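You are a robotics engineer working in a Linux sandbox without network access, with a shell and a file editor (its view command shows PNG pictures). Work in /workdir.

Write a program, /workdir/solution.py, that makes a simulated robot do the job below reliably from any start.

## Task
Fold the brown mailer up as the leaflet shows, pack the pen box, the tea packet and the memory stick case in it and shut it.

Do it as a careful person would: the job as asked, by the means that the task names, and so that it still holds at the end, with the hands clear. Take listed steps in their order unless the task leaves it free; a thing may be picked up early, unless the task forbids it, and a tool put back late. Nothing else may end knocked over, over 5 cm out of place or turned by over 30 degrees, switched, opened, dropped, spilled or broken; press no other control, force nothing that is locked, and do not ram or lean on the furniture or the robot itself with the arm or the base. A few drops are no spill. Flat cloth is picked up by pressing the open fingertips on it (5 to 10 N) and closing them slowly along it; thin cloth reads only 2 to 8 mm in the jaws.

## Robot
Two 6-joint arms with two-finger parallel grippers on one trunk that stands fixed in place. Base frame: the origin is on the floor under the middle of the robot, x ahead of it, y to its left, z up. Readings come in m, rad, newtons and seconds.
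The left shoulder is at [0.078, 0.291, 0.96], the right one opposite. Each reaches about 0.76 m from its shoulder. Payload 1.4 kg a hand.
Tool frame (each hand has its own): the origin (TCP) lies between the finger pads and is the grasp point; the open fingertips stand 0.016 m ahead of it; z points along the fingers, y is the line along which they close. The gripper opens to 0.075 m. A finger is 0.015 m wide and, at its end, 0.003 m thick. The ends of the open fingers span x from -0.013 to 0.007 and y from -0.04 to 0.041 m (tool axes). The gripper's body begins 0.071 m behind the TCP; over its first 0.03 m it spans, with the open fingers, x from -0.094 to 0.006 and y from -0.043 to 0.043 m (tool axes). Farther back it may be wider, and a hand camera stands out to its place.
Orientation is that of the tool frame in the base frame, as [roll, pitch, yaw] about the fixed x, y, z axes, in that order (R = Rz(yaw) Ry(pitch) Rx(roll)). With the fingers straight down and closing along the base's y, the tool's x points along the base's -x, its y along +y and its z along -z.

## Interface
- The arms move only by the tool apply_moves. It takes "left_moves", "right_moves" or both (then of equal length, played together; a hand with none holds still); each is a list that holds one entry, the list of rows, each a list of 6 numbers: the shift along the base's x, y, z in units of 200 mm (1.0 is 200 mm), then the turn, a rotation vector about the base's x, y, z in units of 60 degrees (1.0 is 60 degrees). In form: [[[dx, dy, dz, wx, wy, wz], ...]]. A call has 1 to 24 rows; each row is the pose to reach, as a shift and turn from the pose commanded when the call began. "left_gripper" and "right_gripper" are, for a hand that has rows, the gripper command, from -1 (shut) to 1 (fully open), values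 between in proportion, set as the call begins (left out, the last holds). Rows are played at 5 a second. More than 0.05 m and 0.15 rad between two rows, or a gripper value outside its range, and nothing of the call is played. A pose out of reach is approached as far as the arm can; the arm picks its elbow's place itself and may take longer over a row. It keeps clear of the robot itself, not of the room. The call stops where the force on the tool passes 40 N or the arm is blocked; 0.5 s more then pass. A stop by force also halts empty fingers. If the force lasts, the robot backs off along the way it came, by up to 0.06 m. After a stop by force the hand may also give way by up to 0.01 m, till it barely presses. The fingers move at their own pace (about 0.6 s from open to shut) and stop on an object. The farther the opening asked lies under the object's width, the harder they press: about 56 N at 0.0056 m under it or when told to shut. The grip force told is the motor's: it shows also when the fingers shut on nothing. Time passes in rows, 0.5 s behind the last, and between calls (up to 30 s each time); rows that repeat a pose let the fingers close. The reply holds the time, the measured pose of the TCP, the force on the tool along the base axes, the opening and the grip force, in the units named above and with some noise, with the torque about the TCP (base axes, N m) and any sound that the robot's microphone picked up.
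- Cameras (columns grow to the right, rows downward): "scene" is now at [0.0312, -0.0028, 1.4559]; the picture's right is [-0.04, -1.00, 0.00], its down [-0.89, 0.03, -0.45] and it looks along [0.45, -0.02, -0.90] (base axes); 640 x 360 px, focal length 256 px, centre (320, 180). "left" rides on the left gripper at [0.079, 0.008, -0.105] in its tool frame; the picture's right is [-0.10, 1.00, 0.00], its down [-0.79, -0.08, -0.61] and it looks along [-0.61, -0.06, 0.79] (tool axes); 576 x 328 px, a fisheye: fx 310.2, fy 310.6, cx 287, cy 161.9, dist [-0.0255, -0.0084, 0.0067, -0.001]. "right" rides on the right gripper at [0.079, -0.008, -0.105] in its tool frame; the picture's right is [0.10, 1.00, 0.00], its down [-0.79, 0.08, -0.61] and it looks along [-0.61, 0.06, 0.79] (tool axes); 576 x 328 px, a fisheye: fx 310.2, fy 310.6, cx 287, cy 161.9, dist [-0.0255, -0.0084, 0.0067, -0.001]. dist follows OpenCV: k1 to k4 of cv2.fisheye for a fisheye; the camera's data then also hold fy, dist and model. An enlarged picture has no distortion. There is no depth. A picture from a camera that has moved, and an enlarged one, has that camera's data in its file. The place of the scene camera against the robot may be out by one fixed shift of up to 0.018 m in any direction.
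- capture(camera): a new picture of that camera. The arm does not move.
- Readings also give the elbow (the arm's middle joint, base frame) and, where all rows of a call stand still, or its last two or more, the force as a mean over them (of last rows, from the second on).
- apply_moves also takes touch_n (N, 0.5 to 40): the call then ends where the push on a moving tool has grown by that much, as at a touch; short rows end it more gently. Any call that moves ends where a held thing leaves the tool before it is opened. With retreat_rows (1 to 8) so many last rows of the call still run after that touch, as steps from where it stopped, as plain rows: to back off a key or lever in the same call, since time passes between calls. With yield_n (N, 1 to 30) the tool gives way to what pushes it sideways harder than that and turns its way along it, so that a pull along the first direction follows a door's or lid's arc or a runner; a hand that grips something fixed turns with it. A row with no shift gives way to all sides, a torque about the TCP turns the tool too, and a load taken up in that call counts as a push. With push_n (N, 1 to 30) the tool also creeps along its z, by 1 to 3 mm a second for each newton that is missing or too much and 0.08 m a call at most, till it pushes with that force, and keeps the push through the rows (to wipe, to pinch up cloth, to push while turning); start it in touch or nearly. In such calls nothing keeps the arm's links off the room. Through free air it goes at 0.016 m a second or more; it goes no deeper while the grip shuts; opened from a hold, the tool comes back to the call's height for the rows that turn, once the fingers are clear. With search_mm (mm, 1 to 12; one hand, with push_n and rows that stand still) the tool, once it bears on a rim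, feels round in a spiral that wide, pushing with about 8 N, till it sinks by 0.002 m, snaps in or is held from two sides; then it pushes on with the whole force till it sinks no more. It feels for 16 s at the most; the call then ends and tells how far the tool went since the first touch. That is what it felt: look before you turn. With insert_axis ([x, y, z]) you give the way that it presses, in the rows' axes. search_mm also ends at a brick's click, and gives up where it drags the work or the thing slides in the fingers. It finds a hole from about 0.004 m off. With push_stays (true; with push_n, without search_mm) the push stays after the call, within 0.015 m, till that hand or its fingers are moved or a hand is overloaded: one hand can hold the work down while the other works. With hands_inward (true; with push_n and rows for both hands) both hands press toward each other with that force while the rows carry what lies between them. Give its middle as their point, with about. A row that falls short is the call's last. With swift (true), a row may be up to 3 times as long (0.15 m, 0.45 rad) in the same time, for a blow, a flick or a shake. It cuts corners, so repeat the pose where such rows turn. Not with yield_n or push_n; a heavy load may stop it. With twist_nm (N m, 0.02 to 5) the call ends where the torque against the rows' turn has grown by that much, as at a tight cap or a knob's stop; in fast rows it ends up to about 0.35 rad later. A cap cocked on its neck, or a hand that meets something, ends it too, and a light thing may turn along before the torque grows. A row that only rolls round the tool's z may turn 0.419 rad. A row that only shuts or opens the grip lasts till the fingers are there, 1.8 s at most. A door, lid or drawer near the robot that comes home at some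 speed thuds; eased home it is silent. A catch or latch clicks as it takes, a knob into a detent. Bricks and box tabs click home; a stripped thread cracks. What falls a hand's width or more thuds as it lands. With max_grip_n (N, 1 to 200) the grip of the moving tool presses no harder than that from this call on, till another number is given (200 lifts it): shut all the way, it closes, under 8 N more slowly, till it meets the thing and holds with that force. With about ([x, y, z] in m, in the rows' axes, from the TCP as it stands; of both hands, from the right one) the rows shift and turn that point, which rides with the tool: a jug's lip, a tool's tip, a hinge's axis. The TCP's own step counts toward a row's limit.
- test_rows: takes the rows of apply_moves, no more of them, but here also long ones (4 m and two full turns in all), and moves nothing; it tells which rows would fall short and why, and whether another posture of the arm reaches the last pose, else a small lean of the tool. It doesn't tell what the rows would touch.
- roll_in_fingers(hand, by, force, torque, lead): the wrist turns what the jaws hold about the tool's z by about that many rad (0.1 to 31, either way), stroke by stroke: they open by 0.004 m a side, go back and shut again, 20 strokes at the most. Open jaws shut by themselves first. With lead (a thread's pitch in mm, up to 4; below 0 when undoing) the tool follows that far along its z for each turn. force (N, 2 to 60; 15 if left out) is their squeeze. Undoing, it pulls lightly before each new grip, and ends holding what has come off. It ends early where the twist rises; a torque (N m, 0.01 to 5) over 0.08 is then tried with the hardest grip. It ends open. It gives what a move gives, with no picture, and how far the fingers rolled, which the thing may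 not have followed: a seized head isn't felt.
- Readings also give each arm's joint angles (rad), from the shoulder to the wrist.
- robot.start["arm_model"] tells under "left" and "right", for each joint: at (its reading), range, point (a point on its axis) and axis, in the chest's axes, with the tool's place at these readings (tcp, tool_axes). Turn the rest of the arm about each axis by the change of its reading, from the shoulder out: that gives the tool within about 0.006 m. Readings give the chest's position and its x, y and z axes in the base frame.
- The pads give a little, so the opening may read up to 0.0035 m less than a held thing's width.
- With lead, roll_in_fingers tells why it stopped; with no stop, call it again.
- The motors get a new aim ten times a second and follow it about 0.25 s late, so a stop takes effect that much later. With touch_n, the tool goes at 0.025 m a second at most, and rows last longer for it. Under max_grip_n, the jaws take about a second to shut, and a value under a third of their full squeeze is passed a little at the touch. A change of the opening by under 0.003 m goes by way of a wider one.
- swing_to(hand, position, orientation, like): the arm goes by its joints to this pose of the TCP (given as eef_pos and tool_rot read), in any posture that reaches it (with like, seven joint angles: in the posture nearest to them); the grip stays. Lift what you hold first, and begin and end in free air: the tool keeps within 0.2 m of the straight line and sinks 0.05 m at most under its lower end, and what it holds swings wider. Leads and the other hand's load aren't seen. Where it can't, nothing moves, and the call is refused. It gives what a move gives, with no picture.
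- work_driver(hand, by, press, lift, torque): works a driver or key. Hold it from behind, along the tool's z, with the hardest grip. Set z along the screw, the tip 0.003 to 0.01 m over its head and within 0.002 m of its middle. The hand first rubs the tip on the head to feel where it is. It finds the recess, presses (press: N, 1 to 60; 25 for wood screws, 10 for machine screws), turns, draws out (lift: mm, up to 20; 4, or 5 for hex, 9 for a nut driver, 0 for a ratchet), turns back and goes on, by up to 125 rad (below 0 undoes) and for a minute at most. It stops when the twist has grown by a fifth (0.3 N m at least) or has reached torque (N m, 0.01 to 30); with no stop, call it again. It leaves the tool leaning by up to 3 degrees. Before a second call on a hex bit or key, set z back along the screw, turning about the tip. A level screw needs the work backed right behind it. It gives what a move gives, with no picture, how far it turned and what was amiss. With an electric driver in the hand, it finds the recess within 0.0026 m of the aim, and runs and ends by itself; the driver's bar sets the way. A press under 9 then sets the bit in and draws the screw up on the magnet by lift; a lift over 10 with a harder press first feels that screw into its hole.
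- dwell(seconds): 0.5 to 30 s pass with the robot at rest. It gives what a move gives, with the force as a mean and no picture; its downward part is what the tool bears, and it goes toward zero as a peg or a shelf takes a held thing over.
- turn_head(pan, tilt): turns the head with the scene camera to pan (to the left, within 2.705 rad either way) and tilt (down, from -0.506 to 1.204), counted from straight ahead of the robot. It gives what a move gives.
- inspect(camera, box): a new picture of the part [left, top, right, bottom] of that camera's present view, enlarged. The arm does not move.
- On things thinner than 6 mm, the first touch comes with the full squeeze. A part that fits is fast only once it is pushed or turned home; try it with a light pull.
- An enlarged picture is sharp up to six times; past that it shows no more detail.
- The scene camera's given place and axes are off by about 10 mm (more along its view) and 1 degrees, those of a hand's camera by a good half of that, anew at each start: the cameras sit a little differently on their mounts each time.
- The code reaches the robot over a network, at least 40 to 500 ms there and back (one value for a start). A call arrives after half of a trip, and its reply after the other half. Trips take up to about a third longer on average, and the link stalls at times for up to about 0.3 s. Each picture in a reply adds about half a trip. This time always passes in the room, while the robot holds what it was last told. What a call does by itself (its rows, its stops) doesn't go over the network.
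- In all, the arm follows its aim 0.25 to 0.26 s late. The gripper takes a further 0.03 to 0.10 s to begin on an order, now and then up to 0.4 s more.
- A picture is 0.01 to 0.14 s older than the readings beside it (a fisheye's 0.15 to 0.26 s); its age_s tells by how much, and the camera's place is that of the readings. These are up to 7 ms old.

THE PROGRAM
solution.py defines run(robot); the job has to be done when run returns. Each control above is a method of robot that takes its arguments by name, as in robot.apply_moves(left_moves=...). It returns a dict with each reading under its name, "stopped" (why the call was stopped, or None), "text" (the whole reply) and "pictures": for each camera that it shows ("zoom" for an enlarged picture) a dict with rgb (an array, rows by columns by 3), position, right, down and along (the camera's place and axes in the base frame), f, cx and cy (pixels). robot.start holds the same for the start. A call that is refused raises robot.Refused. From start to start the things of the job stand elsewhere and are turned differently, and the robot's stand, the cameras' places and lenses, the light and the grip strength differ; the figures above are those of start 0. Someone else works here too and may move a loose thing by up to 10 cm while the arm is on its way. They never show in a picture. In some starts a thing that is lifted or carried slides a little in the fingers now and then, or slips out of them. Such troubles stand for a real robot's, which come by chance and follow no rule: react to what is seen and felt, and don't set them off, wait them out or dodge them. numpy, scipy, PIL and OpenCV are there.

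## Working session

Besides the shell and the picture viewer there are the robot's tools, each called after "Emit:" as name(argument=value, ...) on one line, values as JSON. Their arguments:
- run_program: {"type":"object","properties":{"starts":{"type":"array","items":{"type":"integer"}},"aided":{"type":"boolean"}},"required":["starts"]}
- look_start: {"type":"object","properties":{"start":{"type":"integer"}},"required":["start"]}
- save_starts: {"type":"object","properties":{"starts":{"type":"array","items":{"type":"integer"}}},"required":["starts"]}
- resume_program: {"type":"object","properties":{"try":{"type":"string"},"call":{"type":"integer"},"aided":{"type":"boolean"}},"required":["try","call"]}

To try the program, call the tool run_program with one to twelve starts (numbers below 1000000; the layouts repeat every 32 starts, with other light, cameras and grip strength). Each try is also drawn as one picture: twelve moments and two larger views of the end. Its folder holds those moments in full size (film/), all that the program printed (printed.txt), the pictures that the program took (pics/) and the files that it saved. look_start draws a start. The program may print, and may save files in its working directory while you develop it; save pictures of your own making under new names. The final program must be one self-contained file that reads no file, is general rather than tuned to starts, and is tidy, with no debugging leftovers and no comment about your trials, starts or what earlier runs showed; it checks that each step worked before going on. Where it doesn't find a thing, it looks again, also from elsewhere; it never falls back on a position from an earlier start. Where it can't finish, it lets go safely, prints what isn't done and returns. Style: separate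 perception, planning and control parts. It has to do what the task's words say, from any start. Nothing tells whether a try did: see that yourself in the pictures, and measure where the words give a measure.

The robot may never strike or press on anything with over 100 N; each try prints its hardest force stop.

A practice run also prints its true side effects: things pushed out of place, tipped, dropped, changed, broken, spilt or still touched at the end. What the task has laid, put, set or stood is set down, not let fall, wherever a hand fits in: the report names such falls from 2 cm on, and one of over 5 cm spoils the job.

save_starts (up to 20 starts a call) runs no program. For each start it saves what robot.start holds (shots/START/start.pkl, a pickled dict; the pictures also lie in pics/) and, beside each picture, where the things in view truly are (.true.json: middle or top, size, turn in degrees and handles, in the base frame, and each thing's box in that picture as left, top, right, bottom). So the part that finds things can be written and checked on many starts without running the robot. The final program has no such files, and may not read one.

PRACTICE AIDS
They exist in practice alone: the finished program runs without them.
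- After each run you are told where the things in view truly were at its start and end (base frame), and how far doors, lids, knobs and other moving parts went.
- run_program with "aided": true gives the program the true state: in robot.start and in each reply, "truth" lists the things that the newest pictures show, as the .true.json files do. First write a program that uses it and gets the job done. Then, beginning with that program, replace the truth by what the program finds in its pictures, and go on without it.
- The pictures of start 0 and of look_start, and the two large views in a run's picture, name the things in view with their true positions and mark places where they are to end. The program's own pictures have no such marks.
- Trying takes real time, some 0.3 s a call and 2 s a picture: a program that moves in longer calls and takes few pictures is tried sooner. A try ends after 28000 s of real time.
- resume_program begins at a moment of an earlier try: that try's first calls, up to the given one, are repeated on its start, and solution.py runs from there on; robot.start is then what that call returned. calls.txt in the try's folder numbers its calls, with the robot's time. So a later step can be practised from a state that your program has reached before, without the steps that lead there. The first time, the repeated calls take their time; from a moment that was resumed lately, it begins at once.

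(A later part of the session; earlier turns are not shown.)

```bash
cd /workdir; wc -l src/*.py; cat src/m_steps.py
```

```text
  105 src/a_math.py
  216 src/b_arm.py
   69 src/c_model.py
  347 src/d_sight.py
   95 src/e_plan.py
  390 src/m_steps.py
  163 src/n_end.py
  168 src/o_things.py
  217 src/p_job.py
  107 src/x_dev.py
 1877 total


# ---------------------------------------------------------------- control: what the steps share

class Job:
    """The robot, and what is known of the table, the mailer and the things."""

    def __init__(self, robot):
        self.arms = Arms(robot)
        self.eyes = Eyes(robot, self.arms)
        self.table = self.frame = self.stand = None
        self.folds = dict(FLAT)
        self.things, self.aside = {}, {}
        self.packed = []
        self.attempt = 0

    def side(self, hand):
        return Side(self.arms, hand, self.frame)


def look(job, expected=(), *doubts):
    """Finds the mailer anew. Some folds may be expected to have changed, and some be in doubt within a range."""
    folds = {**job.folds, **dict(expected)}
    for margin, radius, swing in ((16, 60, 12), (60, 180, 45)):
        view = job.eyes.view(np.vstack([corners(job.frame, folds), corners(job.frame, job.folds)]), margin)
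        frame, found, share = MailerFinder(view).fit(job.frame, folds, doubts, radius, swing)
        if share > 0.7:
            job.frame, job.folds = frame, found
            return view
    raise Hitch("the mailer does not look as it should")


def parked(hand):
    return Pose(vec(260, -430 * hand, TABLE + 190), rz(-25 * hand) @ DOWN)


def rest(job, *hands, height=120):
    """Takes the hands up and out of the camera's way."""
    paths = {}
    for hand in hands:
        here = job.arms.pose(hand)
        paths[hand] = [here.shifted(max(TABLE + height - here.p[2], 0) * UP), parked(hand)]
    job.arms.move(paths, step=45)
    for hand in job.arms.adrift & set(hands):
        job.arms.anchor(hand)


def lower(arms):
    """Lowers what the right hand carries till it rests on something."""
    arms.carrying = False
    for _ in range(20):
        if arms.opening(RIGHT) < 20 or arms.force(RIGHT)[2] < -2.5 or arms.command[RIGHT].of(TIP)[2] < TABLE - 25:
            return
        arms.move({RIGHT: arms.command[RIGHT].shifted(-10 * UP)}, step=10)


def withdraw(job):
    """Lets go of whatever is held and backs both hands away along their fingers."""
    arms = job.arms
    arms.move({hand: arms.pose(hand) for hand in HANDS}, step=10)
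    if arms.carrying:
        lower(arms)
    arms.move({}, jaws={hand: min(arms.opening(hand) + 12, 75) for hand in HANDS}, wait=3, max_grip_n=200)
    arms.move({hand: arms.pose(hand).shifted(10 * UP - 50 * arms.pose(hand).R[:, 2]) for hand in HANDS}, step=12)
    rest(job, *HANDS, height=170)


def pin(job, hand, x, y, axes, force=20):
    """Presses the blank on the table with shut fingers."""
    side = job.side(hand)
    side.move([side.aim(vec(x, y, 90), axes), side.aim(vec(x, y, 20), axes)], jaws=0)
    side.move(side.aim(vec(x, y, 1), axes, -1.5 * UP), step=8, wait=1)
    side.move(side.aim(side.place(), axes, -force * UP), step=10)


def unpin(job, hand):
    side = job.side(hand)
    here, axes = side.place(), side.axes()
    side.move([side.aim(here + vec(0, 0, 5), axes), side.aim(here + vec(0, 0, 40), axes)], step=12)


# ---------------------------------------------------------------- control: folding the tray

Flap = namedtuple("Flap", "hinge length stiff")
EAR = Flap(92.5, 49.5, 1.6)
WALL = Flap(54.0, 70.6, 3.0)


def radial(angle):
    return vec(cos(angle), 0, sin(angle)), vec(-sin(angle), 0, cos(angle))


def lift_edge(side, flap, y, axes, push, angle, follow):
    """Creases a flat flap by friction on its cut edge. Returns where its hinge was felt."""
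    def aim(point, force=None, tilt=0):
        return side.aim(point, ry(-tilt) @ axes, force, CORNER)

    edge = flap.hinge + flap.length
    side.move([aim(vec(edge + 12, y, 70)), aim(vec(edge + 12, y, 18))], jaws=0)
    side.move(aim(vec(edge + 12, y, 0), vec(0, 0, -3)), step=8)
    table = side.place(CORNER)[2]
    side.move(aim(vec(edge - 1, y, table), vec(-push - 0.6, 0, -2)), step=6)
    touch = side.place(CORNER)
    hinge = touch - vec(flap.length, 0, 0)
    path = []
    for a in np.linspace(0, angle, 9):
        along, across = radial(a)
        force = -push * along + flap.stiff * np.interp(a, [0, 13], [0, 1]) * across
        path.append(aim(hinge + flap.length * along, force, follow * a))
    side.move(path, step=6)
    top = side.place(CORNER)
    side.move([aim(top + vec(6, 0, 4), None, follow * angle), aim(vec(edge + 12, y, top[2] + 5))], step=12)
    return hinge + vec(0.5 * push - 2, 0, 1.5)


def swing(side, flap, hinge, axes, lean, angles, depth=12):
    """The path on which a finger that leans outward carries a flap round from below."""
    path = []
    for a in angles:
        along, across = radial(a)
        point = hinge + flap.length * along - 3.5 * across - depth * radial(max(100 - lean, a))[0]
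        force = flap.stiff * (np.interp(a, [15, 50, 160], [0.3, 1.1, 1.7]) * across - np.interp(a, [30, 70], [1, 0]) * along)
        path.append(side.aim(point, axes, force))
    return path


def slip_under(side, flap, hinge, axes, reach):
    """Feels for the table beside a creased flap, then slides the fingertips under the flap just clear of the table."""
    edge = hinge + vec(flap.length, 0, 0)
    side.move([side.aim(edge + vec(16, 0, 25), axes), side.aim(edge + vec(12, 0, 0), axes, -1.5 * UP)], jaws=0, step=8)
    edge[2] = side.place()[2] + 1
    side.move([side.aim(edge + vec(12, 0, 0), axes), side.aim(edge - vec(reach, 0, 0), axes, vec(-1, 0, 0))], step=6)


def fold_back_ear(job, hand):
    """Lifts a back ear by its edge, slips a finger under it and folds it right over, so that it stays standing."""
    side = job.side(hand)
    pin(job, -hand, 30, 12, held(out=28))
    hinge = vec(EAR.hinge, 85, 1.5)
    if job.folds[HANDS[hand] + " back ear"] < 11:
        lean, follow = ((0, 0), (0, 0.25), (-5, 0), (5, 0.4), (-9, 0))[job.attempt % 5]
        hinge = lift_edge(side, EAR, 85, held(out=lean - 8, back=12, twist=-14), 5, 50, follow)
    axes = held(out=40)
    slip_under(side, EAR, hinge, axes, 10)
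    path = swing(side, EAR, hinge, axes, 40, span(15, 168, 10))
    side.move(path, step=8, wait=5)
    side.move(path[-2:6:-1] + [side.aim(hinge + vec(25, 0, 70), axes)], step=12)
    rest(job, hand)
    unpin(job, -hand)
    rest(job, -hand)


def front_side(job):
    return Side(job.arms, RIGHT, job.frame @ Pose(np.zeros(3), rz(-90)))


def about(pose, frame, point, rotation):
    """The pose turned about a point, both turn and point given in the frame."""
    centre, R = frame.of(point), frame.R @ rotation @ frame.R.T
    return Pose(centre + R @ (pose.p - centre), R @ pose.R)


def shut_on_card(arms, *hands):
    arms.move({}, jaws=dict.fromkeys(hands, 0), wait=2, max_grip_n=200)
    return all(0.8 < arms.opening(hand) < 8 for hand in hands)


def pinch(side, spot, axes, opening=45, back_off=60):
    """Takes the card between the jaws; after a miss it tries once more, wider and deeper."""
    for wider, deeper in ((0, 0), (16, 6)):
        goal = spot + deeper * axes[:, 2]
        side.move([side.aim(spot - back_off * axes[:, 2], axes), side.aim(goal, axes)], jaws=opening + wider, step=25)
        if np.linalg.norm(side.place() - goal) < 12 and shut_on_card(side.arms, side.hand):
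            return
        side.jaws(opening + wider)
    raise Hitch("the jaws missed the card")


def crease_front_wall(job):
    """Holds the front wall on the table and tips the rest of the blank up by an ear."""
    side = job.side(LEFT)
    pin(job, RIGHT, 50, -80, held(out=30, back=-5, twist=70), 22)
    pinch(side, vec(92.5, 78, 22), held(out=5, back=6), back_off=45)
    start = job.arms.command[LEFT]
    path = [about(start, job.frame, vec(0, -54, 0), rx(a)) for a in span(0, 55, 6)]
    side.move(path, step=14, wait=2)
    side.move(path[:3:-1], step=14)
    unpin(job, RIGHT)
    side.move(path[3::-1] + [start], step=14)
    let_go(job, LEFT)
    rest(job, *HANDS)


def raise_front_wall(job):
    """Slips a finger under the creased front wall and folds it far over, so that it springs back to upright."""
    side = front_side(job)
    pin(job, LEFT, 26, 24, held(out=31, back=5), 22)
    axes = held(10, -22, 178)
    hinge = vec(WALL.hinge, 30, 1.5)
    side.move([side.aim(hinge + vec(85, 0, 60), axes), side.aim(hinge + vec(82, 0, 22), axes)], jaws=0, step=20)
    side.move(side.aim(hinge + vec(80, 0, 5), axes), step=7)

    def arc(angles, hinge):
        for a in angles:
            along, across = radial(a)
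            force = np.interp(a, [20, 35, 130], [0.5, 3.3, 4.5]) * across - np.interp(a, [45, 90], [5, 0]) * along
            yield side.aim(hinge + WALL.length * along - 3.5 * across - 15 * radial(max(90, a))[0], axes, force)

    def press(hinge):
        """False if the fingertip slides down the wall instead."""
        for a, force in ((145, 12), (155, 17), (163, 18)):
            along, across = radial(a)
            side.move(side.aim(hinge + 57 * along - 3 * across, axes, force * across), step=8, wait=2)
            if np.linalg.norm((side.place() - hinge)[::2]) < 45:
                return False
        return True

    side.move(list(arc(span(10, 130, 10), hinge)), step=9)
    for further in (vec(-10, 0, 0), vec(-8, 0, 0), None):
        if press(hinge) or further is None:
            break
        hinge = hinge + further
        side.move(list(arc((95, 100, 110, 120, 130), hinge)), step=9)
    side.move([*arc(span(140, 70, 10), hinge), side.aim(vec(WALL.hinge + 50, 30, 86), axes)], step=14)
    unpin(job, LEFT)
    rest(job, *HANDS)


def pinch_front_wall(job, hand, lean=0):
    """Takes the front wall between the jaws, sets the mailer straight by it and presses it on the table, the wall leaning out."""
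    axes = held(out=35, twist=90)
    pinch(job.side(hand), vec(48, -54, 42), axes, back_off=75)
    grip = job.frame.inverse() @ job.arms.pose(hand)
    job.frame = job.stand
    pose = about(job.frame @ grip, job.frame, vec(0, -54, 0), rx(lean))
    job.arms.move({hand: [pose.shifted(2 * UP), bearing(job, hand, pose, 12, vec(20 * hand, -54, 0))]}, step=12, swing=4)
    look(job)


def let_go(job, hand, opening=30, back_off=60):
    side = job.side(hand)
    here, axes = side.place(), side.axes()
    side.move(side.aim(here, axes), step=10)
    side.jaws(opening)
    side.move(side.aim(here - back_off * axes[:, 2], axes), step=20)


def fold_front_ear(job, hand):
    """Sweeps a front ear round to the inside while the other hand holds the front wall.
    That has to lean out a little, or the ear wedges on the side strip."""
    pinch_front_wall(job, -hand, 3 + 4 * job.attempt)
    side = job.side(hand)

    def aim(angle, force=0, lift=0):
        along, across = vec(cos(angle), sin(angle), 0), vec(-sin(angle), cos(angle), 0)
        axes = held(out=np.interp(angle, [60, 150], [5, 22]), twist=np.clip(angle - 90, -55, 80))
        return side.aim(vec(92.5, -54, 42 + lift) + 33 * along - 4 * across, axes, force * across)

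    side.move([aim(-100, 0, 50), aim(-100)], jaws=0, step=25)
    side.move([aim(a, np.interp(a, [-60, 0, 150, 175], [0, 2.5, 3.5, 8])) for a in span(-100, 175, 12)], step=10)
    side.move([aim(a) for a in span(175, 75, 20)] + [aim(75, 0, 50)], step=14)
    rest(job, hand)
    let_go(job, -hand)
    rest(job, -hand)


def strip_end(outer, bend):
    """Where a side strip ends when its outer wall stands at one angle and the rest is bent by another."""
    return (vec(95.7, 0, 1.5) + 71.3 * radial(outer)[0] + 6.6 * radial(outer + bend / 2)[0]
            + 68.4 * radial(outer + bend)[0])


def behind_strip(outer, bend, lean, depth=18):
    """Where a fingertip goes to carry the strip's end, and the way it pushes."""
    along, across = radial(outer + bend)
    return strip_end(outer, bend) - 3.5 * across - depth * radial(max(100 - lean, outer + bend))[0], across


def crease_strip(job, hand):
    """Lifts the mailer by its pinched front wall, slips a finger under a side strip and bends that up."""
    side, holder = job.side(hand), job.side(-hand)
    holding, level = job.arms.command[-hand], job.arms.pose(-hand)
    axes = held(out=44, back=18)
    job.arms.move({-hand: [level, level.shifted(42 * UP)],
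                   hand: [side.aim(vec(265, 0, 90), axes), side.aim(vec(262, 0, 18), axes)]}, jaws={hand: 0}, step=25)
    side.move([side.aim(vec(254, 0, 12), axes), side.aim(vec(226, 0, 10), axes), side.aim(vec(222, 0, 6), axes)], step=8)
    holder.move([level, holding], step=10)
    path = []
    for outer in span(0, 92, 8):
        bend = np.interp(outer, [0, 25, 90], [0, 22, 32])
        point, across = behind_strip(outer, bend, 44)
        path.append(side.aim(point, axes, np.interp(outer, [0, 20, 80, 92], [0.5, 1.2, 1.5, 2.5]) * across
                             - np.interp(outer, [20, 45], [1.5, 0]) * radial(outer)[0]))
    side.move(path, step=12, wait=2)
    side.move(path[:4:-1] + [side.aim(vec(235, 0, 95), axes), side.aim(vec(235, 0, 170), axes)], step=20)
    rest(job, hand)


def bearing(job, hand, pose, force, point):
    """The command with which a hand that holds the mailer presses it down at a point."""
    return pushing(hand, pose, -force * UP, pose.local(job.frame.of(point)))


def hold_back_wall_up(job):
    """Swings the back wall up by its left ear, in strokes with a new grip each, and keeps it there."""
    side, hinge = job.side(LEFT), vec(92.5, 54, 1.5)
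    pin(job, RIGHT, 33, -5, held(out=14, back=22), 15)
    angle = job.folds["back wall"]
    for goal, lean, reach in ((58, 3, 40), (84, -3, 44), (87, -7, 46)):
        pinch(side, hinge + rx(angle) @ vec(0, reach, 18), held(out=3, back=lean), opening=30, back_off=42)
        start = job.arms.command[LEFT]

        def stroke(first, last):
            return [about(start, job.frame, hinge, rx(a - angle)) for a in span(first, last, 6)]

        side.move(stroke(angle, goal), step=12, wait=1)
        if goal < 87:
            slack = 0.5 * (goal - 15)
            side.move(stroke(goal, slack), step=14)
            let_go(job, LEFT, 30, 35)
            angle = slack
    job.arms.move({LEFT: bearing(job, LEFT, job.arms.pose(LEFT), 14, vec(-35, 37, 0))}, step=10)
    unpin(job, RIGHT)
    rest(job, RIGHT)
    trim_back_wall(job)


def tip_back_wall(job, start, angle):
    job.arms.move({LEFT: about(start, job.frame, vec(0, 54, 0), rx(angle))}, step=10)


def trim_back_wall(job, goal=86):
    """Sets the held back wall just short of upright, where the side strip passes in front of the lid's wing."""
    start, total = job.arms.command[LEFT], 0
    for _ in range(5):
        look(job, {"back wall": 87}, {"back wall": (64, 102)})
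        if abs(job.folds["back wall"] - goal) <= 2:
            return
        total = np.clip(total + goal - job.folds["back wall"], -14, 8)
        tip_back_wall(job, start, total)
    if not 81 <= job.folds["back wall"] <= 90:
        raise Hitch("the back wall is not up")


def roll(job, hand):
    """Stands a side wall up, rolls its inner wall over the ears and squeezes the tabs home.
    The tabs only go home while front and back wall are nearly upright, or their ears prop the wall's top up.
    Backs off and returns False if the wall catches on its way up."""
    side = job.side(hand)

    def aim(outer, bend, lean, opening, force=2.0):
        point, across = behind_strip(outer, bend, lean)
        return side.aim(point, held(out=lean, back=30), force * across, vec(0, opening / 2 + 1.5, 16))

    first = aim(38, 5, 15, 75, 0)
    side.move([first.shifted(70 * UP), first], jaws=75, step=30)
    rise = [aim(a, np.interp(a, [45, 90], [8, 30]), 15, 75, np.interp(a, [45, 70], [0, 1.5])) for a in span(38, 90, 9)]
    side.move(rise, step=12)
    if np.linalg.norm(side.force()) > 7:
        side.move(rise[::-1] + [first.shifted(job.frame.R @ vec(30 * hand, 0, 0)), first.shifted(90 * UP)], step=20)
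        rest(job, hand)
        return False
    for opening, bends, leans in ((75, (30, 80), (15, 20)), (62, (80, 115), (20, 10)), (46, (115, 145), (10, 4)),
                                  (28, (145, 165), (4, 0))):
        side.move([aim(90, b, np.interp(b, bends, leans), opening) for b in span(*bends, 9)], jaws=opening, step=9)

    def palm(height, press=0, back=38):
        return side.aim(vec(92.4, -28, height), held(back=back), vec(0, 0, -press), PALM)

    before = job.arms.clicks
    for _ in range(4):
        side.move(palm(88, back=34), jaws=28, step=10)
        side.move(side.aim(side.place(), side.axes(), 1.5 * UP), jaws=0, wait=2, max_grip_n=200)
        if job.arms.opening(hand) < 13:
            break
    if hand == RIGHT:
        tip_back_wall(job, job.arms.command[LEFT], max(88 - job.folds["back wall"], 0))
    side.jaws(0, max_grip_n=4)
    side.move(palm(90), step=10)
    side.move(palm(78, 2), step=3)
    for press, opening in ((12, 0), (12, 13), (12, 0), (20, 0), (20, 13), (20, 0), (28, 0)):
        side.move(palm(78, press), jaws=opening, step=10, wait=4)
        if job.arms.clicks >= before + 2:
            break
    side.move(palm(76, 16), step=10, wait=1)
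    side.move(side.aim(side.place(), side.axes()), step=10)
    side.move(palm(92), jaws=26, step=10, max_grip_n=200)
    side.move(palm(165).shifted(job.frame.R @ vec(0, -25, 0)), step=20)
    rest(job, hand)
    return True
```

```bash
cd /workdir; cat src/p_job.py; cat src/b_arm.py
```

```text
# ---------------------------------------------------------------- the job, stage by stage

def persist(job, goal, done, act, check=look, tries=3):
    """Acts and checks until a goal is met."""
    trouble = "it did not hold"
    for job.attempt in range(tries):
        if done():
            return
        try:
            act()
        except Hitch as hitch:
            trouble = hitch
            withdraw(job)
        check(job)
    if not done():
        raise Failed(f"{goal}: {trouble}")


def insist(job, goal, act, check=look, tries=3):
    """Acts until that goes through without a hitch."""
    done = []
    persist(job, goal, lambda: done, lambda: done.append(act()), check, tries)


def bend(job, name, least, act, expected, tries=3):
    """Acts until a crease is seen to keep at least this angle."""
    persist(job, f"folding the {name}", lambda: job.folds[name] >= least, act,
            lambda job: look(job, {name: expected}, {name: (min(job.folds[name], 0) - 10, expected + 34)}), tries)


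def off_stand(job, distance, angle):
    return np.linalg.norm(job.frame.p - job.stand.p) > distance or abs(wrap(job.frame.yaw - job.stand.yaw)) > angle


def survey(job):
    """Finds the blank, the table and the things, and matches the camera to the right hand."""
    rest(job, *HANDS, height=200)
    for pan, tilt in ((0.08, 1.1), (0.35, 1.0), (-0.25, 1.0), (0.08, 0.85)):
        view = job.eyes.turn(pan, tilt)
        job.frame = job.eyes.learn(MailerFinder(view).locate(on_table(420, 100, -90), FLAT, 330, 180))
        if job.frame:
            break
    else:
        raise Failed("the flat mailer was not found")

    insist(job, "matching the camera to the hand",
           lambda: match_fingertips(job, {RIGHT: touch_spots(job.frame)[job.attempt]}), lambda job: None)
    view = job.eyes.marked(job.eyes.whole)
    job.table = find_table(view, view.colours(job.eyes.card_light))
    if not job.table:
        raise Failed("the table's edges were not found")
    job.stand = choose_stand(job.table)
    find_things(job)


def make_room(job):
    room = work_room(job.table, job.frame, job.stand)

    def in_the_way():
        return [name for name, pose in job.things.items() if lies_on(job.table.area, room, name, pose)
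                and (name not in job.aside or np.linalg.norm(pose.p - job.aside[name].p) > 30)]

    persist(job, "clearing the table", lambda: not in_the_way(),
            lambda: put_aside(job, in_the_way()[job.attempt // 3 % len(in_the_way())], room), find_things, tries=8)


def place_blank(job):
    look(job)
    persist(job, "placing the blank", lambda: not off_stand(job, 20, 6), lambda: slide(job, job.stand), tries=4)
    job.frame = job.eyes.learn(job.frame) or job.frame
    insist(job, "matching the camera to the hands",
           lambda: match_fingertips(job, {hand: job.side(hand).aim(vec(48, 15, CARD), held(out=28)) for hand in HANDS}),
           lambda job: None)
    persist(job, "placing the blank", lambda: not off_stand(job, 9, 3), lambda: slide(job, job.stand), tries=4)


def fold_back_ears(job):
    for hand in (RIGHT, LEFT):
        bend(job, HANDS[hand] + " back ear", 75, lambda: fold_back_ear(job, hand), 90, tries=6)


def fold_front_wall(job):
    bend(job, "front wall", 14, lambda: crease_front_wall(job), 22)
    job.folds.update({name + " front ear": -39 for name in HANDS.values()})
    bend(job, "front wall", 82, lambda: raise_front_wall(job), 90)


def fold_front_ears(job):
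    for hand in (RIGHT, LEFT):
        bend(job, HANDS[hand] + " front ear", 78, lambda: fold_front_ear(job, hand), 92)


def crease_side(job, hand):
    def act():
        pinch_front_wall(job, -hand)
        crease_strip(job, hand)
        if hand == RIGHT:
            let_go(job, LEFT)
            rest(job, LEFT)

    bend(job, HANDS[hand] + " outer wall", 30, act, 46)


def roll_side(job, hand):
    """Rolls a side wall in while the other hand holds the mailer, and checks that it is locked."""
    name = HANDS[hand]
    before = job.arms.clicks
    try:
        for _ in range(3):
            if roll(job, hand):
                break
            if hand == RIGHT:
                trim_back_wall(job, 84)
            else:
                look(job)
        let_go(job, -hand)
        rest(job, -hand)
    except Hitch:
        withdraw(job)
    look(job, {f"{name} outer wall": 90, f"{name} wall top": 90, f"{name} inner wall": 90},
         {f"{name} outer wall": (40, 92), "back wall": (76, 92)})
    if job.arms.clicks == before or job.folds[name + " outer wall"] < 80:
        raise Failed(f"the {name} wall's tabs did not click home")
    job.folds.update({f"{name} {part}": 90 for part in ("outer wall", "front ear", "back ear")})


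def crease_right_side(job):
    crease_side(job, RIGHT)


def fold_right_side(job):
    insist(job, "raising the back wall", lambda: hold_back_wall_up(job), lambda job: look(job, {}, {"back wall": (0, 50)}))
    roll_side(job, RIGHT)


def fold_left_side(job):
    crease_side(job, LEFT)
    roll_side(job, LEFT)


def pack(job):
    def check(job):
        look(job)
        find_things(job)
        job.packed += [name for name, pose in job.things.items() if (np.abs(job.frame.local(pose.p)[:2]) < (80, 60)).all()]

    find_things(job)
    for name in THINGS:
        persist(job, f"packing the {name}", lambda: name in job.packed, lambda: put_in(job, name), check, tries=5)


def straighten(job):
    def act():
        pinch_front_wall(job, LEFT)
        let_go(job, LEFT)
        rest(job, LEFT)

    persist(job, "setting the tray straight", lambda: not off_stand(job, 20, 5), act)


def bend_tuck(job):
    straighten(job)
    persist(job, "bending the tuck flap", lambda: job.folds["tuck"] >= 38, lambda: crease_tuck(job),
            lambda job: look(job, {"tuck": 47}, {"lid": (-8, 8), "tuck": (0, 64)}))


def bend_wings(job):
    def outside():
        return [hand for hand, name in HANDS.items() if job.folds[name + " wing"] < 68]

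    def act():
        if len(outside()) == 1:
            lift_lid(job, *outside())
        else:
            wings_in(job)

    def check(job):
        look(job, {"lid": 34, "left wing": 85, "right wing": 85}, {"lid": (0, 60), "tuck": (28, 64)},
             {"left wing": (0, 92)}, {"right wing": (0, 92)})

    straighten(job)
    persist(job, "turning the wings in", lambda: not outside(), act, check, tries=6)


def shut(job):
    """The lid springs back to about 35 degrees unless the tuck flap is inside."""
    pressed = []

    def check(job):
        view = look(job, {"lid": 90, "tuck": 88}, {"lid": (24, 58), "tuck": (32, 64)})
        if job.folds["lid"] > 47:
            job.folds["lid"] = find_lid_crease(view, job.frame, job.folds)

    def act():
        if job.folds["lid"] > 47:
            pressed.append(press_lid(job))
        else:
            tuck_in(job)

    persist(job, "shutting the lid", lambda: pressed and lid_angle(job) > 81, act, check, tries=6)


STAGES = [survey, make_room, place_blank, fold_back_ears, fold_front_wall, fold_front_ears, crease_right_side,
          fold_right_side, fold_left_side, pack, bend_tuck, bend_wings, shut]


def run(robot):
    job = Job(robot)
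    for done, stage in enumerate(STAGES):
        try:
            stage(job)
        except (Failed, robot.Refused) as failure:
            print(f"Stopped: {failure}. Not done:", ", ".join(rest.__name__.replace("_", " ") for rest in STAGES[done:]))
            withdraw(job)
            return

# ---------------------------------------------------------------- the arms

DOWN = np.diag([-1.0, 1.0, -1.0])
TIP = vec(0, 0, 16)
CORNER = vec(6, 0, 16)
PALM = vec(6, 0, -71)
JOINT_LOW = vec(-2.583, -1.536, 0.035, -1.536, 0.035, -2.059)
JOINT_HIGH = vec(3.019, 2.059, 3.054, 1.536, 3.107, 2.059)
JOINT_STIFFNESS = vec(72, 72, 72, 12, 12, 10) * 1000
WRIST_GAP = 145
SAG = vec(0, -7, 0)  # of the right fingertips from where they are read, when that hand leans outward
UPPER_ARM, FOREARM, FOREARM_BEND = 264.0, math.hypot(245, 60), math.atan2(60, 245)


def joints_for(hand, pose):
    """The joint angles (rad) of a tool pose, and how far they are from their limits."""
    wrist = pose.of([-44, 0, -166.4]) - vec(60, -300 * hand, 960)
    heading = math.atan2(wrist[1], wrist[0])
    ahead = vec(math.cos(heading), math.sin(heading), 0)
    aside = vec(-ahead[1], ahead[0], 0)
    fingers = pose.R[:, 2]
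    pitch = math.atan2(-fingers[2], fingers @ ahead)
    out = wrist @ ahead - 20 - 74 * math.cos(pitch)
    height = wrist[2] + 74 * math.sin(pitch)
    spare = UPPER_ARM + FOREARM - math.hypot(out, height)
    reach = float(np.clip(math.hypot(out, height), 50, UPPER_ARM + FOREARM - 1))
    slope = math.atan2(height, out)
    upper = slope + math.acos((UPPER_ARM ** 2 + reach ** 2 - FOREARM ** 2) / (2 * UPPER_ARM * reach))
    fore = FOREARM_BEND - slope + math.acos((FOREARM ** 2 + reach ** 2 - UPPER_ARM ** 2) / (2 * FOREARM * reach))
    cross_axis = np.cross(aside, ahead * math.cos(pitch) - UP * math.sin(pitch))
    roll = math.atan2(np.cross(pose.R[:, 0], cross_axis) @ fingers, cross_axis @ pose.R[:, 0])
    q = vec(heading * hand, math.pi / 2 - upper, fore + upper, pitch - fore,
            math.pi / 2 + math.asin(np.clip(fingers @ aside, -1, 1)), -roll * hand)
    return q, min((q - JOINT_LOW).min(), (JOINT_HIGH - q).min(), spare / 100)


def arm_at(hand, q):
    """The joints' places and axes, and the tool's pose, at these joint angles."""
    y = -300 * hand
    places = [(60, y, 920), (80, y, 960), (80, y, 1224), (325, y, 1284), (325, y, 1210), (325, y, 1210)]
    axes = [(0, 0, hand), (0, 1, 0), (0, 1, 0), (0, 1, 0), (1, 0, 0), (0, 0, -hand)]
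    moved, joints = SAME, []
    for place, axis, angle in zip(places, axes, np.degrees(q) - [0, 0, 90, 90, 90, 0]):
        joints.append((moved.of(place), moved.R @ axis))
        swing = turn(vec(*axis) * angle)
        moved = moved @ Pose(place - swing @ place, swing)
    places, axes = map(np.array, zip(*joints))
    return places, axes, moved @ Pose(vec(281, y, 1043.6), DOWN)


def eased(hand, pose):
    """The pose, with the hand leant about its fingertips if the wrist cannot bend that far."""
    for _ in range(25):
        q, _ = joints_for(hand, pose)
        if abs(q[3]) < JOINT_HIGH[3] - 0.06:
            break
        R = turn(vec(math.sin(q[0] * hand), -math.cos(q[0]), 0) * np.sign(q[3])) @ pose.R
        pose = Pose(pose.of(TIP) - R @ TIP, R)
    return pose


def unwound(hand, start, path):
    """The path, with a pose put in wherever the shortest turn would take the wrist past its end."""
    poses = []
    for first, last in zip([start] + path, path):
        q = np.array([joints_for(hand, pose)[0] for pose in (first, last)])
        if np.ptp(q[:, 5]) > 2.2:
            poses.append(Pose((first.p + last.p) / 2, arm_at(hand, q.mean(0))[2].R))
        poses.append(last)
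    return poses


def pushing(hand, pose, force, tip=TIP):
    """The command that makes the soft arm rest at this pose while its tip exerts this force."""
    q, _ = joints_for(hand, pose)
    places, axes, free = arm_at(hand, q)
    bent = arm_at(hand, q + np.cross(axes, free.of(tip) - places) @ force / JOINT_STIFFNESS)[2]
    return Pose(pose.p + bent.p - free.p, bent.R @ free.R.T @ pose.R)


def exerted(hand, command, reached, tip=TIP):
    """The force at the tip that keeps the soft arm this far from its command."""
    q, _ = joints_for(hand, reached)
    places, axes, tool = arm_at(hand, q)
    weight = vec(1, 1, 1, 3, 3, 3)
    levers = np.cross(axes, tool.of(tip) - places) * weight[:, None]
    torques = JOINT_STIFFNESS * (joints_for(hand, command)[0] - q) * weight
    return np.linalg.lstsq(levers, torques, rcond=None)[0]


# ---------------------------------------------------------------- control

class Arms:
    """Moves the two hands along lists of poses and keeps the readings."""

    def __init__(self, robot):
        self.robot = robot
        self.reading = robot.start
        self.clicks = 0
        self.carrying = False
        self.adrift = set()
        self.offset = {hand: np.zeros(3) for hand in HANDS}
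        self.command = {hand: self.pose(hand) for hand in HANDS}

    def pose(self, hand):
        name = HANDS[hand]
        return Pose(vec(*self.reading[name + "_eef_pos"]) * 1000 + self.offset[hand],
                    Rotation.from_euler("xyz", self.reading[name + "_tool_rot"]).as_matrix())

    def correct(self, hand, by):
        """Takes it that the hand is really this far from where it was thought to be."""
        self.offset[hand] = self.offset[hand] + by
        self.command[hand] = self.command[hand].shifted(by)

    def opening(self, hand):
        return self.reading[HANDS[hand] + "_gripper_width"] * 1000

    def force(self, hand, tip=TIP):
        return exerted(hand, self.command[hand], self.pose(hand), tip)

    def rows(self, paths, step, swing):
        rows = {hand: [] for hand in paths}
        now = {hand: self.command[hand] for hand in paths}
        for k in range(max(map(len, paths.values()))):
            goal = {hand: path[min(k, len(path) - 1)] for hand, path in paths.items()}
            count = max(1, *(math.ceil(max(np.linalg.norm(goal[hand].p - now[hand].p) / step,
                                           np.linalg.norm(turn_of(goal[hand].R @ now[hand].R.T)) / swing))
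                             for hand in paths))
            for hand in paths:
                rows[hand] += [now[hand].toward(goal[hand], i / count) for i in range(1, count + 1)]
            now = goal
        return rows

    def move(self, paths, step=35, swing=8, jaws=None, wait=0, **options):
        """Plays the paths together; jaws gives openings in mm. The card snaps and slips, so one stop is passed over."""
        jaws = jaws or {}
        paths = {hand: [eased(hand, pose) for pose in (path if isinstance(path, list) else [path])] for hand, path in paths.items()}
        paths = {hand: unwound(hand, self.command[hand], path) for hand, path in paths.items()}
        paths.update({hand: [self.command[hand]] for hand in jaws if hand not in paths})
        rows = {hand: poses + poses[-1:] * wait for hand, poses in self.rows(paths, step, swing).items()}
        for hand, opening in jaws.items():
            options[HANDS[hand] + "_gripper"] = float(np.clip(opening / 37.5 - 1, -1, 1))
        stops = 0
        while any(rows.values()):
            for hand, poses in rows.items():
                start = self.command[hand]
                options[HANDS[hand] + "_moves"] = [[
                    [*((pose.p - start.p) / 200).tolist(), *(turn_of(pose.R @ start.R.T) / 60).tolist()]
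                    for pose in poses[:24]]]
            idle = {hand: self.pose(hand) for hand in HANDS if hand not in rows}
            self.reading = self.robot.apply_moves(**options)
            self.clicks += str(self.reading.get("heard", "")).count("click")
            stop = self.reading["stopped"]
            trouble = stop or next((f"{key}: {value}" for key, value in self.reading.items() if "out of reach" in key), None)
            if not trouble:
                self.command.update({hand: poses[:24][-1] for hand, poses in rows.items()})
                rows = {hand: poses[24:] for hand, poses in rows.items()}
                continue
            holding = {hand: [self.command[hand]] for hand in HANDS if stop}
            self.command.update({hand: idle.get(hand) or self.pose(hand) for hand in holding | rows})
            self.adrift.update(holding | rows)
            if not stop and all(np.linalg.norm(self.pose(hand).p - poses[-1].p) < 12 for hand, poses in rows.items()):
                return
            row, stops = re.search(r"row (\d+)", trouble), stops + 1
            if stop and self.carrying or stops > (1 if stop else 4) or not row:
                raise Hitch(trouble)
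            skipped = int(row[1]) + stops - 1
            rows = self.rows(holding | {hand: poses[skipped:] or poses[-1:] for hand, poses in rows.items()}, step, swing)

    def anchor(self, hand):
        """After a stop it is only roughly known what pose the robot holds. This tells it anew, in free air."""
        name, pose = HANDS[hand], self.command[hand]
        self.reading = self.robot.swing_to(hand=name, position=((pose.p - self.offset[hand]) / 1000).tolist(), like=self.reading[name + "_joint angles"],
                                           orientation=Rotation.from_matrix(pose.R).as_euler("xyz").tolist())
        self.adrift.discard(hand)

    def jaws(self, hand, opening, **options):
        self.move({}, jaws={hand: opening}, wait=2, **options)


def held(out=0.0, back=0.0, twist=0.0):
    """Tool axes for the right hand in the mailer's frame: fingers down and closing along x, the hand
    twisted about the vertical, then leaning back toward the robot and out toward +x."""
    return ry(out) @ rx(back) @ rz(twist) @ np.array([[0.0, -1, 0], [-1, 0, 0], [0, 0, -1]])


class Side:
    """One hand at work in the mailer's frame, which is mirrored for the left hand."""

    def __init__(self, arms, hand, frame):
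        self.arms, self.hand, self.frame = arms, hand, frame
        self.mirror = vec(hand, 1, 1)

    def aim(self, point, axes, force=None, tip=TIP):
        """The command that puts the tool's point tip at this point, exerting this force."""
        tip = tip * vec(1, self.hand, 1)
        R = self.frame.R @ (self.mirror[:, None] * axes * vec(1, self.hand, 1))
        pose = Pose(self.frame.of(point * self.mirror) - R @ tip, R)
        return pose if force is None else pushing(self.hand, pose, self.frame.R @ (force * self.mirror), tip)

    def place(self, tip=TIP):
        return self.frame.local(self.arms.pose(self.hand).of(tip * vec(1, self.hand, 1))) * self.mirror

    def axes(self):
        return self.mirror[:, None] * (self.frame.R.T @ self.arms.pose(self.hand).R) * vec(1, self.hand, 1)

    def force(self, tip=TIP):
        return self.arms.force(self.hand, tip * vec(1, self.hand, 1)) @ self.frame.R * self.mirror

    def move(self, path, jaws=None, **options):
        self.arms.move({self.hand: path}, jaws=None if jaws is None else {self.hand: jaws}, **options)

    def jaws(self, opening, **options):
        self.arms.jaws(self.hand, opening, **options)
```

```bash
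cd /workdir; sed -n '/== fold_right_side/,$p' runs/084_start30/moves.txt | cut -c1-230 | head -70
```

```text
== fold_right_side 164
165 pin:3 r[30 -5 24] F[-0.4  0.8 -1.7] w0.0 R1  @394,51,-85
166 pin:4 r[33 -8  5] F[-1.4  1.7 -4.8] w0.0 R6  @394,51,-85
167 pin:5 r[ 34 -11   3] F[  0.2   0.1 -14.6] w0.0 R19  @394,51,-85
168 hold_back_wall_up:6 l[93 96 23] F[-0.3 -0.  -1.3] w30.3 R2  @394,51,-85
169 hold_back_wall_up:6 l[96 96 23] F[-0.8 -0.1 -1.2] w2.0 R2 Lbe=86 @394,51,-85
170 hold_back_wall_up:12 l[99 59 42] F[-0.8 -0.7  1. ] w1.9 R4 BW=56 @393,52,-84
171 hold_back_wall_up:15 l[101  83  33] F[-1.6  0.4 -1.3] w2.1 R4 BW=21 Lbe=87 @393,52,-84
172 let_go:3 l[101  83  34] F[-0.2  0.1 -0.3] w2.1 R1  @393,52,-84
173 let_go:4 l[101  83  34] F[-0.1 -0.1 -0.1] w30.0 R1  @393,52,-84
174 let_go:5 l[102  69  64] F[ 0.1 -0.6  1. ] w30.0 R1  @393,52,-84
175 hold_back_wall_up:6 l[93 88 39] F[-0.2 -0.  -1.3] w30.0 R0  @393,52,-84
176 hold_back_wall_up:6 l[100  87  39] F[-1.5 -0.  -1.6] w2.3 R1 BW=20 Lbe=89 @393,52,-83
177 hold_back_wall_up:12 l[99 39 46] F[-1.6  1.8 -1.4] w2.3 R3 BW=81 Lbe=86 @393,52,-83
178 hold_back_wall_up:15 l[101  79  44] F[-1.9  0.2 -1.8] w1.9 R4 BW=33 Lbe=88 @393,52,-83
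179 let_go:3 l[102  80  45] F[-0.2 -0.1 -0.3] w1.7 R4  @393,52,-83
180 let_go:4 l[102  78  44] F[-0.1  0.1 -0.1] w29.9 R2  @393,52,-83
181 let_go:5 l[103  70  75] F[ 0.1 -0.   1.3] w29.9 R3  @393,52,-83
182 hold_back_wall_up:6 l[94 82 46] F[-0.4 -0.3 -1.2] w29.9 R5  @393,52,-83
183 hold_back_wall_up:6 l[100  81  45] F[-1.5 -0.2 -0.8] w2.4 R2 Row=44 @393,52,-83
184 hold_back_wall_up:12 l[99 39 47] F[-1.5  0.  -0.5] w2.5 R4 BW=84 Lbe=87 @393,52,-83
185 hold_back_wall_up:18 l[103  35  44] F[  2.8  -1.1 -12.9] w2.0 R16 Lbe=86 @393,52,-83
186 unpin:3 r[ 34 -13  39] F[ 0.5 -0.4  1.7] w0.0 R1  @393,52,-83
187 rest:6 r[ 469 -172  173] F[ 0.3 -0.   1. ] w0.0 R3  @393,52,-83
188 look q0.95 BW 85/85 e-4,3,0.1  @393,52,-83
189 look q0.93 BW 85/85 e-4,3,0.1  @393,52,-83
190 roll:11 r[258  15  76] F[-3.2  0.5 -3.8] w74.8 R6  @394,54,-82
191 roll:13 r[105  -3 113] F[ 0.   0.  -0.1] w75.3 R2 Rw=1 @394,54,-82
192 roll:20 r[84 -7 69] F[-0.6  0.3 -1. ] w75.3 R1 Row=36 @394,54,-82
193 roll:20 r[86 -8 44] F[-0.2  0.5 -1. ] w61.8 R2  @394,54,-82
194 roll:20 r[94 -7 27] F[ 0.2  0.4 -0.5] w46.1 R1  @394,54,-82
195 roll:20 r[100  -4  23] F[ 0.2  0.6 -1.1] w27.8 R2  @394,54,-82
196 roll:27 r[91 26 22] F[ 0.   0.4 -0.9] w27.8 R2  @394,54,-82
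197 roll:28 r[95 26 22] F[-0.9  0.5  0.5] w2.2 R0 Rfe=92 Rbe=91 @395,54,-82
198 tip_back_wall:1 l[103  42  43] F[  2.    0.3 -14.7] w2.2 R16 BW=86 @395,54,-82
199 roll:33 r[95 27 22] F[-1.   0.2  0.7] w3.0 R1  @395,54,-82
200 roll:34 r[94 27 22] F[-0.2  0.5  0.2] w3.1 R0  @395,54,-82
201 roll:35 r[95 28 20] F[-1.5  4.6 -8. ] w2.8 R8 Rbe=92 @395,54,-82
202 roll:37 r[95 27 11] F[ -0.4   2.7 -11.8] w3.0 R13  @395,54,-82
203 roll:37 r[93 28 11] F[  0.1   1.9 -10.6] w12.9 R10 Rfe=89 Rbe=88 @395,54,-82
204 roll:37 r[94 30 10] F[ -0.    1.2 -10. ] w3.0 R11 Rfe=91 Rbe=91 @395,54,-82
205 roll:37 r[95 29  9] F[  0.1   2.6 -17.4] w3.0 R21  @396,54,-82
206 roll:37 r[91 32  9] F[  0.8   0.9 -15.2] w12.9 R18 Rfe=89 Rbe=90 @396,54,-82
207 roll:37 r[95 32  8] F[  0.3   1.1 -15.6] w4.3 R19 BW=86 Rbe=88 @396,54,-82
208 roll:37 r[97 28  5] F[  0.4   2.6 -22.8] w4.3 R27  @396,54,-82
209 roll:40 r[95 32  9] F[ -0.1   1.4 -13.5] w4.3 R13  @396,54,-82
210 roll:41 r[95 35 12] F[-0.2 -0.2 -0.4] w4.2 R2  @396,54,-82
211 roll:42 r[93 29 21] F[ 0.4 -1.7  3. ] w25.8 R1 Row=34 @396,54,-82
212 roll:43 r[92  6 97] F[ 0.5 -1.3  1.8] w25.8 R2  @396,54,-82
213 rest:6 r[ 462 -189  174] F[ 0.4 -0.1  0.3] w25.8 R2  @396,54,-82
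214 let_go:3 l[100  45  47] F[-0.  -0.1 -0.7] w2.0 R1  @395,54,-82
215 let_go:4 l[100  44  45] F[ 0.1 -0.2 -0.3] w30.0 R1 BW=39 @386,53,-83 T16
216 let_go:5 l[103  -2  84] F[ 0.1 -0.8  0.6] w30.0 R2 FW=81 Lfe=95 @385,52,-81 T20
217 rest:6 l[386 -83 174] F[0.3 0.  0.1] w30.0 R1 FW=78 Lfe=88 @347,118,-88 T38
218 look q0.41 Row 40/? BW 91/38 e35,3,0.3  @347,118,-88 T38
219 look q0.53 Row 46/? BW 92/38 e36,2,0.5  @347,118,-88 T38
  HITCH 219 the mailer does not look as it should
Stopped: the mailer does not look as it should. Not done: fold right side, fold left side, pack, bend tuck, bend wings, shut
220 withdraw:3 r[ 462 -188  175] F[ 0.1 -0.  -0.1] w25.8 R2 l[386 -82 174] F[ 0.  -0.1  0. ] w30.0 R1  @347,118,-88 T38
221 withdraw:6 r[ 462 -188  175] F[ 0.1 -0.  -0.2] w38.0 R1 l[386 -82 174] F[-0.  -0.1  0. ] w42.0 R1  @347,118,-88 T38
222 withdraw:7 r[ 461 -189  233] F[0.1 0.1 1.2] w38.0 R1 l[385 -83 231] F[0.2 0.1 1.9] w42.0 R2  @347,118,-88 T38
223 rest:6 r[ 465 -188  177] F[ 0.2 -0.2 -2.4] w38.0 R1 l[388 -81 175] F[ 0.1 -0.2 -1. ] w42.0 R1  @347,118,-88 T38
END FW=78 Lfe=88 Riw=1 Rfe=89 Rwt=1 Row=34 Low=0 Lwt=0 Liw=-0 BW=38 Lbe=86 Rbe=88 Rw=1 lid=-0 Lw=0 tuck=-0 p[408 -40   8] t[425  80   8] m[449 306   8]
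```

```bash
cd /workdir; sed -n '/== fold_right_side/,$p' runs/084_start20/moves.txt | cut -c1-230 | sed -n '18,75p'
```

```text
191 let_go:5 l[100  74  73] F[ 0.2 -0.4  2.1] w29.9 R2  @385,50,-88
192 hold_back_wall_up:6 l[91 85 46] F[-0.  -0.3 -1.1] w29.9 R5  @385,50,-88
193 hold_back_wall_up:6 l[97 84 45] F[-1.1 -0.2 -1. ] w2.1 R1 BW=34 @385,50,-88
194 hold_back_wall_up:12 l[97 41 50] F[-1.3  0.9 -1.6] w2.1 R4 Rbe=81 BW=85 @385,50,-88
195 hold_back_wall_up:18 l[101  37  47] F[  2.7  -1.1 -12.7] w2.1 R12 Lbe=85 @385,50,-88
196 unpin:3 r[ 38 -11  43] F[ 0.3 -0.6  1.5] w0.1 R2  @385,50,-88
197 rest:6 r[ 480 -132  174] F[ 0.1 -0.2  0. ] w0.1 R3  @385,50,-88
198 look q0.94 BW 85/86 e-4,3,-0.2  @385,50,-88
199 look q0.92 BW 85/86 e-5,3,-0.2  @385,50,-88
200 roll:11 r[248   2  66] F[-0.6 -0.3  0.2] w74.7 R2 Rwt=-0 Riw=-0 @387,54,-87
201 roll:13 r[106  -3 114] F[-0.3  0.3 -0.6] w74.7 R3 BW=86 Rw=1 @387,54,-87
202 roll:20 r[85 -5 70] F[-0.7  0.3 -1.3] w74.7 R1 Row=34 @387,54,-87
203 roll:20 r[88 -6 44] F[-0.3  0.3 -1.1] w62.2 R2  @387,54,-87
204 roll:20 r[94 -6 28] F[ 0.3  0.5 -1.1] w46.1 R2 Row=30 @387,54,-87
205 roll:20 r[98 -5 21] F[ 0.9  0.4 -0.1] w27.8 R2 Rfe=94 Row=25 @387,54,-87
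206 roll:27 r[93 21 20] F[-0.4  1.9 -2.3] w27.8 R1  @388,54,-87
207 roll:28 r[91 20 21] F[0.3 0.6 0.9] w2.0 R0 Rfe=91 Row=32 Rbe=91 @387,53,-87
208 tip_back_wall:1 l[101  38  46] F[  1.9   1.7 -15.8] w2.1 R19  @387,53,-87
209 roll:33 r[91 20 21] F[0.3 0.3 1.1] w3.1 R1 BW=87 @387,53,-87
210 roll:34 r[91 20 20] F[ 0.5  2.2 -0.4] w2.9 R3  @387,53,-87
211 roll:35 r[90 23 19] F[-1.   5.8 -8.7] w3.1 R9 Rfe=93 Rbe=93 @388,52,-86
212 roll:37 r[90 22 14] F[ -0.1   5.4 -14.6] w3.1 R15  @389,52,-86
213 roll:37 r[87 30 14] F[  0.8   1.9 -10.7] w12.9 R11 Rfe=90 Rbe=90 @389,52,-86
214 roll:37 r[89 31 13] F[  0.6   1.3 -10.1] w4.1 R11 Rfe=94 @389,52,-86
215 roll:37 r[90 31 11] F[  0.7   2.5 -16.9] w4.0 R19  @389,52,-86
216 roll:37 r[86 31 11] F[  1.3   2.1 -16.1] w13.0 R20 FW=93 Rbe=92 @389,52,-86
217 roll:37 r[91 31 11] F[  0.8   2.2 -16.6] w4.7 R21 Rbe=90 @389,52,-86
218 roll:37 r[93 26  5] F[  1.1   3.3 -22.8] w4.7 R27  @389,52,-86
219 roll:40 r[89 32 12] F[  0.5   2.2 -14.2] w3.0 R18 Rbe=92 @389,52,-86
220 roll:41 r[88 34 15] F[-0.4  0.5 -1.4] w3.0 R2  @389,52,-86
221 roll:42 r[92 31 26] F[ 0.3 -0.7  1.2] w26.0 R1 Rfe=92 Rbe=90 @389,52,-86
222 roll:43 r[93  7 96] F[ 0.6 -1.7  2.5] w26.0 R1  @389,52,-86
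223 rest:6 r[ 477 -137  169] F[0.1 0.  3.8] w26.0 R3 FW=84 lid=-1 @389,52,-86
224 let_go:3 l[100  42  50] F[ 0.1  0.3 -1.1] w2.1 R1  @389,52,-86
225 let_go:4 l[100  42  49] F[ 0.1  0.2 -1. ] w30.1 R2 BW=39 @391,52,-86 T15
226 let_go:5 l[99 -2 86] F[ 0.7 -2.7  2.8] w30.1 R2 FW=80 @390,52,-86 T17
227 rest:6 l[ 376 -109  174] F[ 0.8 -0.3  0.4] w30.1 R3 FW=77 Lfe=90 @332,142,-94 T38
228 look q0.24 Row 46/? BW 87/38 e22,-12,-8.7  @332,142,-94 T38
229 look q0.49 Row 45/? BW 91/38 e34,-3,0.0  @332,142,-94 T38
  HITCH 229 the mailer does not look as it should
Stopped: the mailer does not look as it should. Not done: fold right side, fold left side, pack, bend tuck, bend wings, shut
230 withdraw:3 r[ 477 -137  168] F[ 0.  -0.1  0.8] w26.0 R3 l[ 376 -108  173] F[ 0.  -0.2  0.3] w30.1 R3  @332,142,-94 T38
231 withdraw:6 r[ 477 -138  167] F[-0.   0.1  2. ] w38.1 R1 l[ 376 -108  173] F[ 0.1 -0.1  0.4] w42.3 R1  @332,142,-94 T38
232 withdraw:7 r[ 475 -139  222] F[0.2 0.1 3. ] w38.1 R3 l[ 376 -110  231] F[-0.   0.2  1.8] w42.3 R1  @332,142,-94 T38
233 rest:6 r[ 478 -136  176] F[ 0.1  0.1 -1.4] w38.1 R1 l[ 379 -108  175] F[ 0.4 -0.2 -0.8] w42.3 R3  @332,142,-94 T38
END Rfe=92 Row=32 Rwt=-0 Riw=-0 FW=77 Rbe=90 BW=38 Lfe=90 Rw=1 Low=0 lid=-0 Liw=-0 Lwt=0 Lbe=86 Lw=0 tuck=0 p[432  13   8] t[403 179   8] m[418 328   8]
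```

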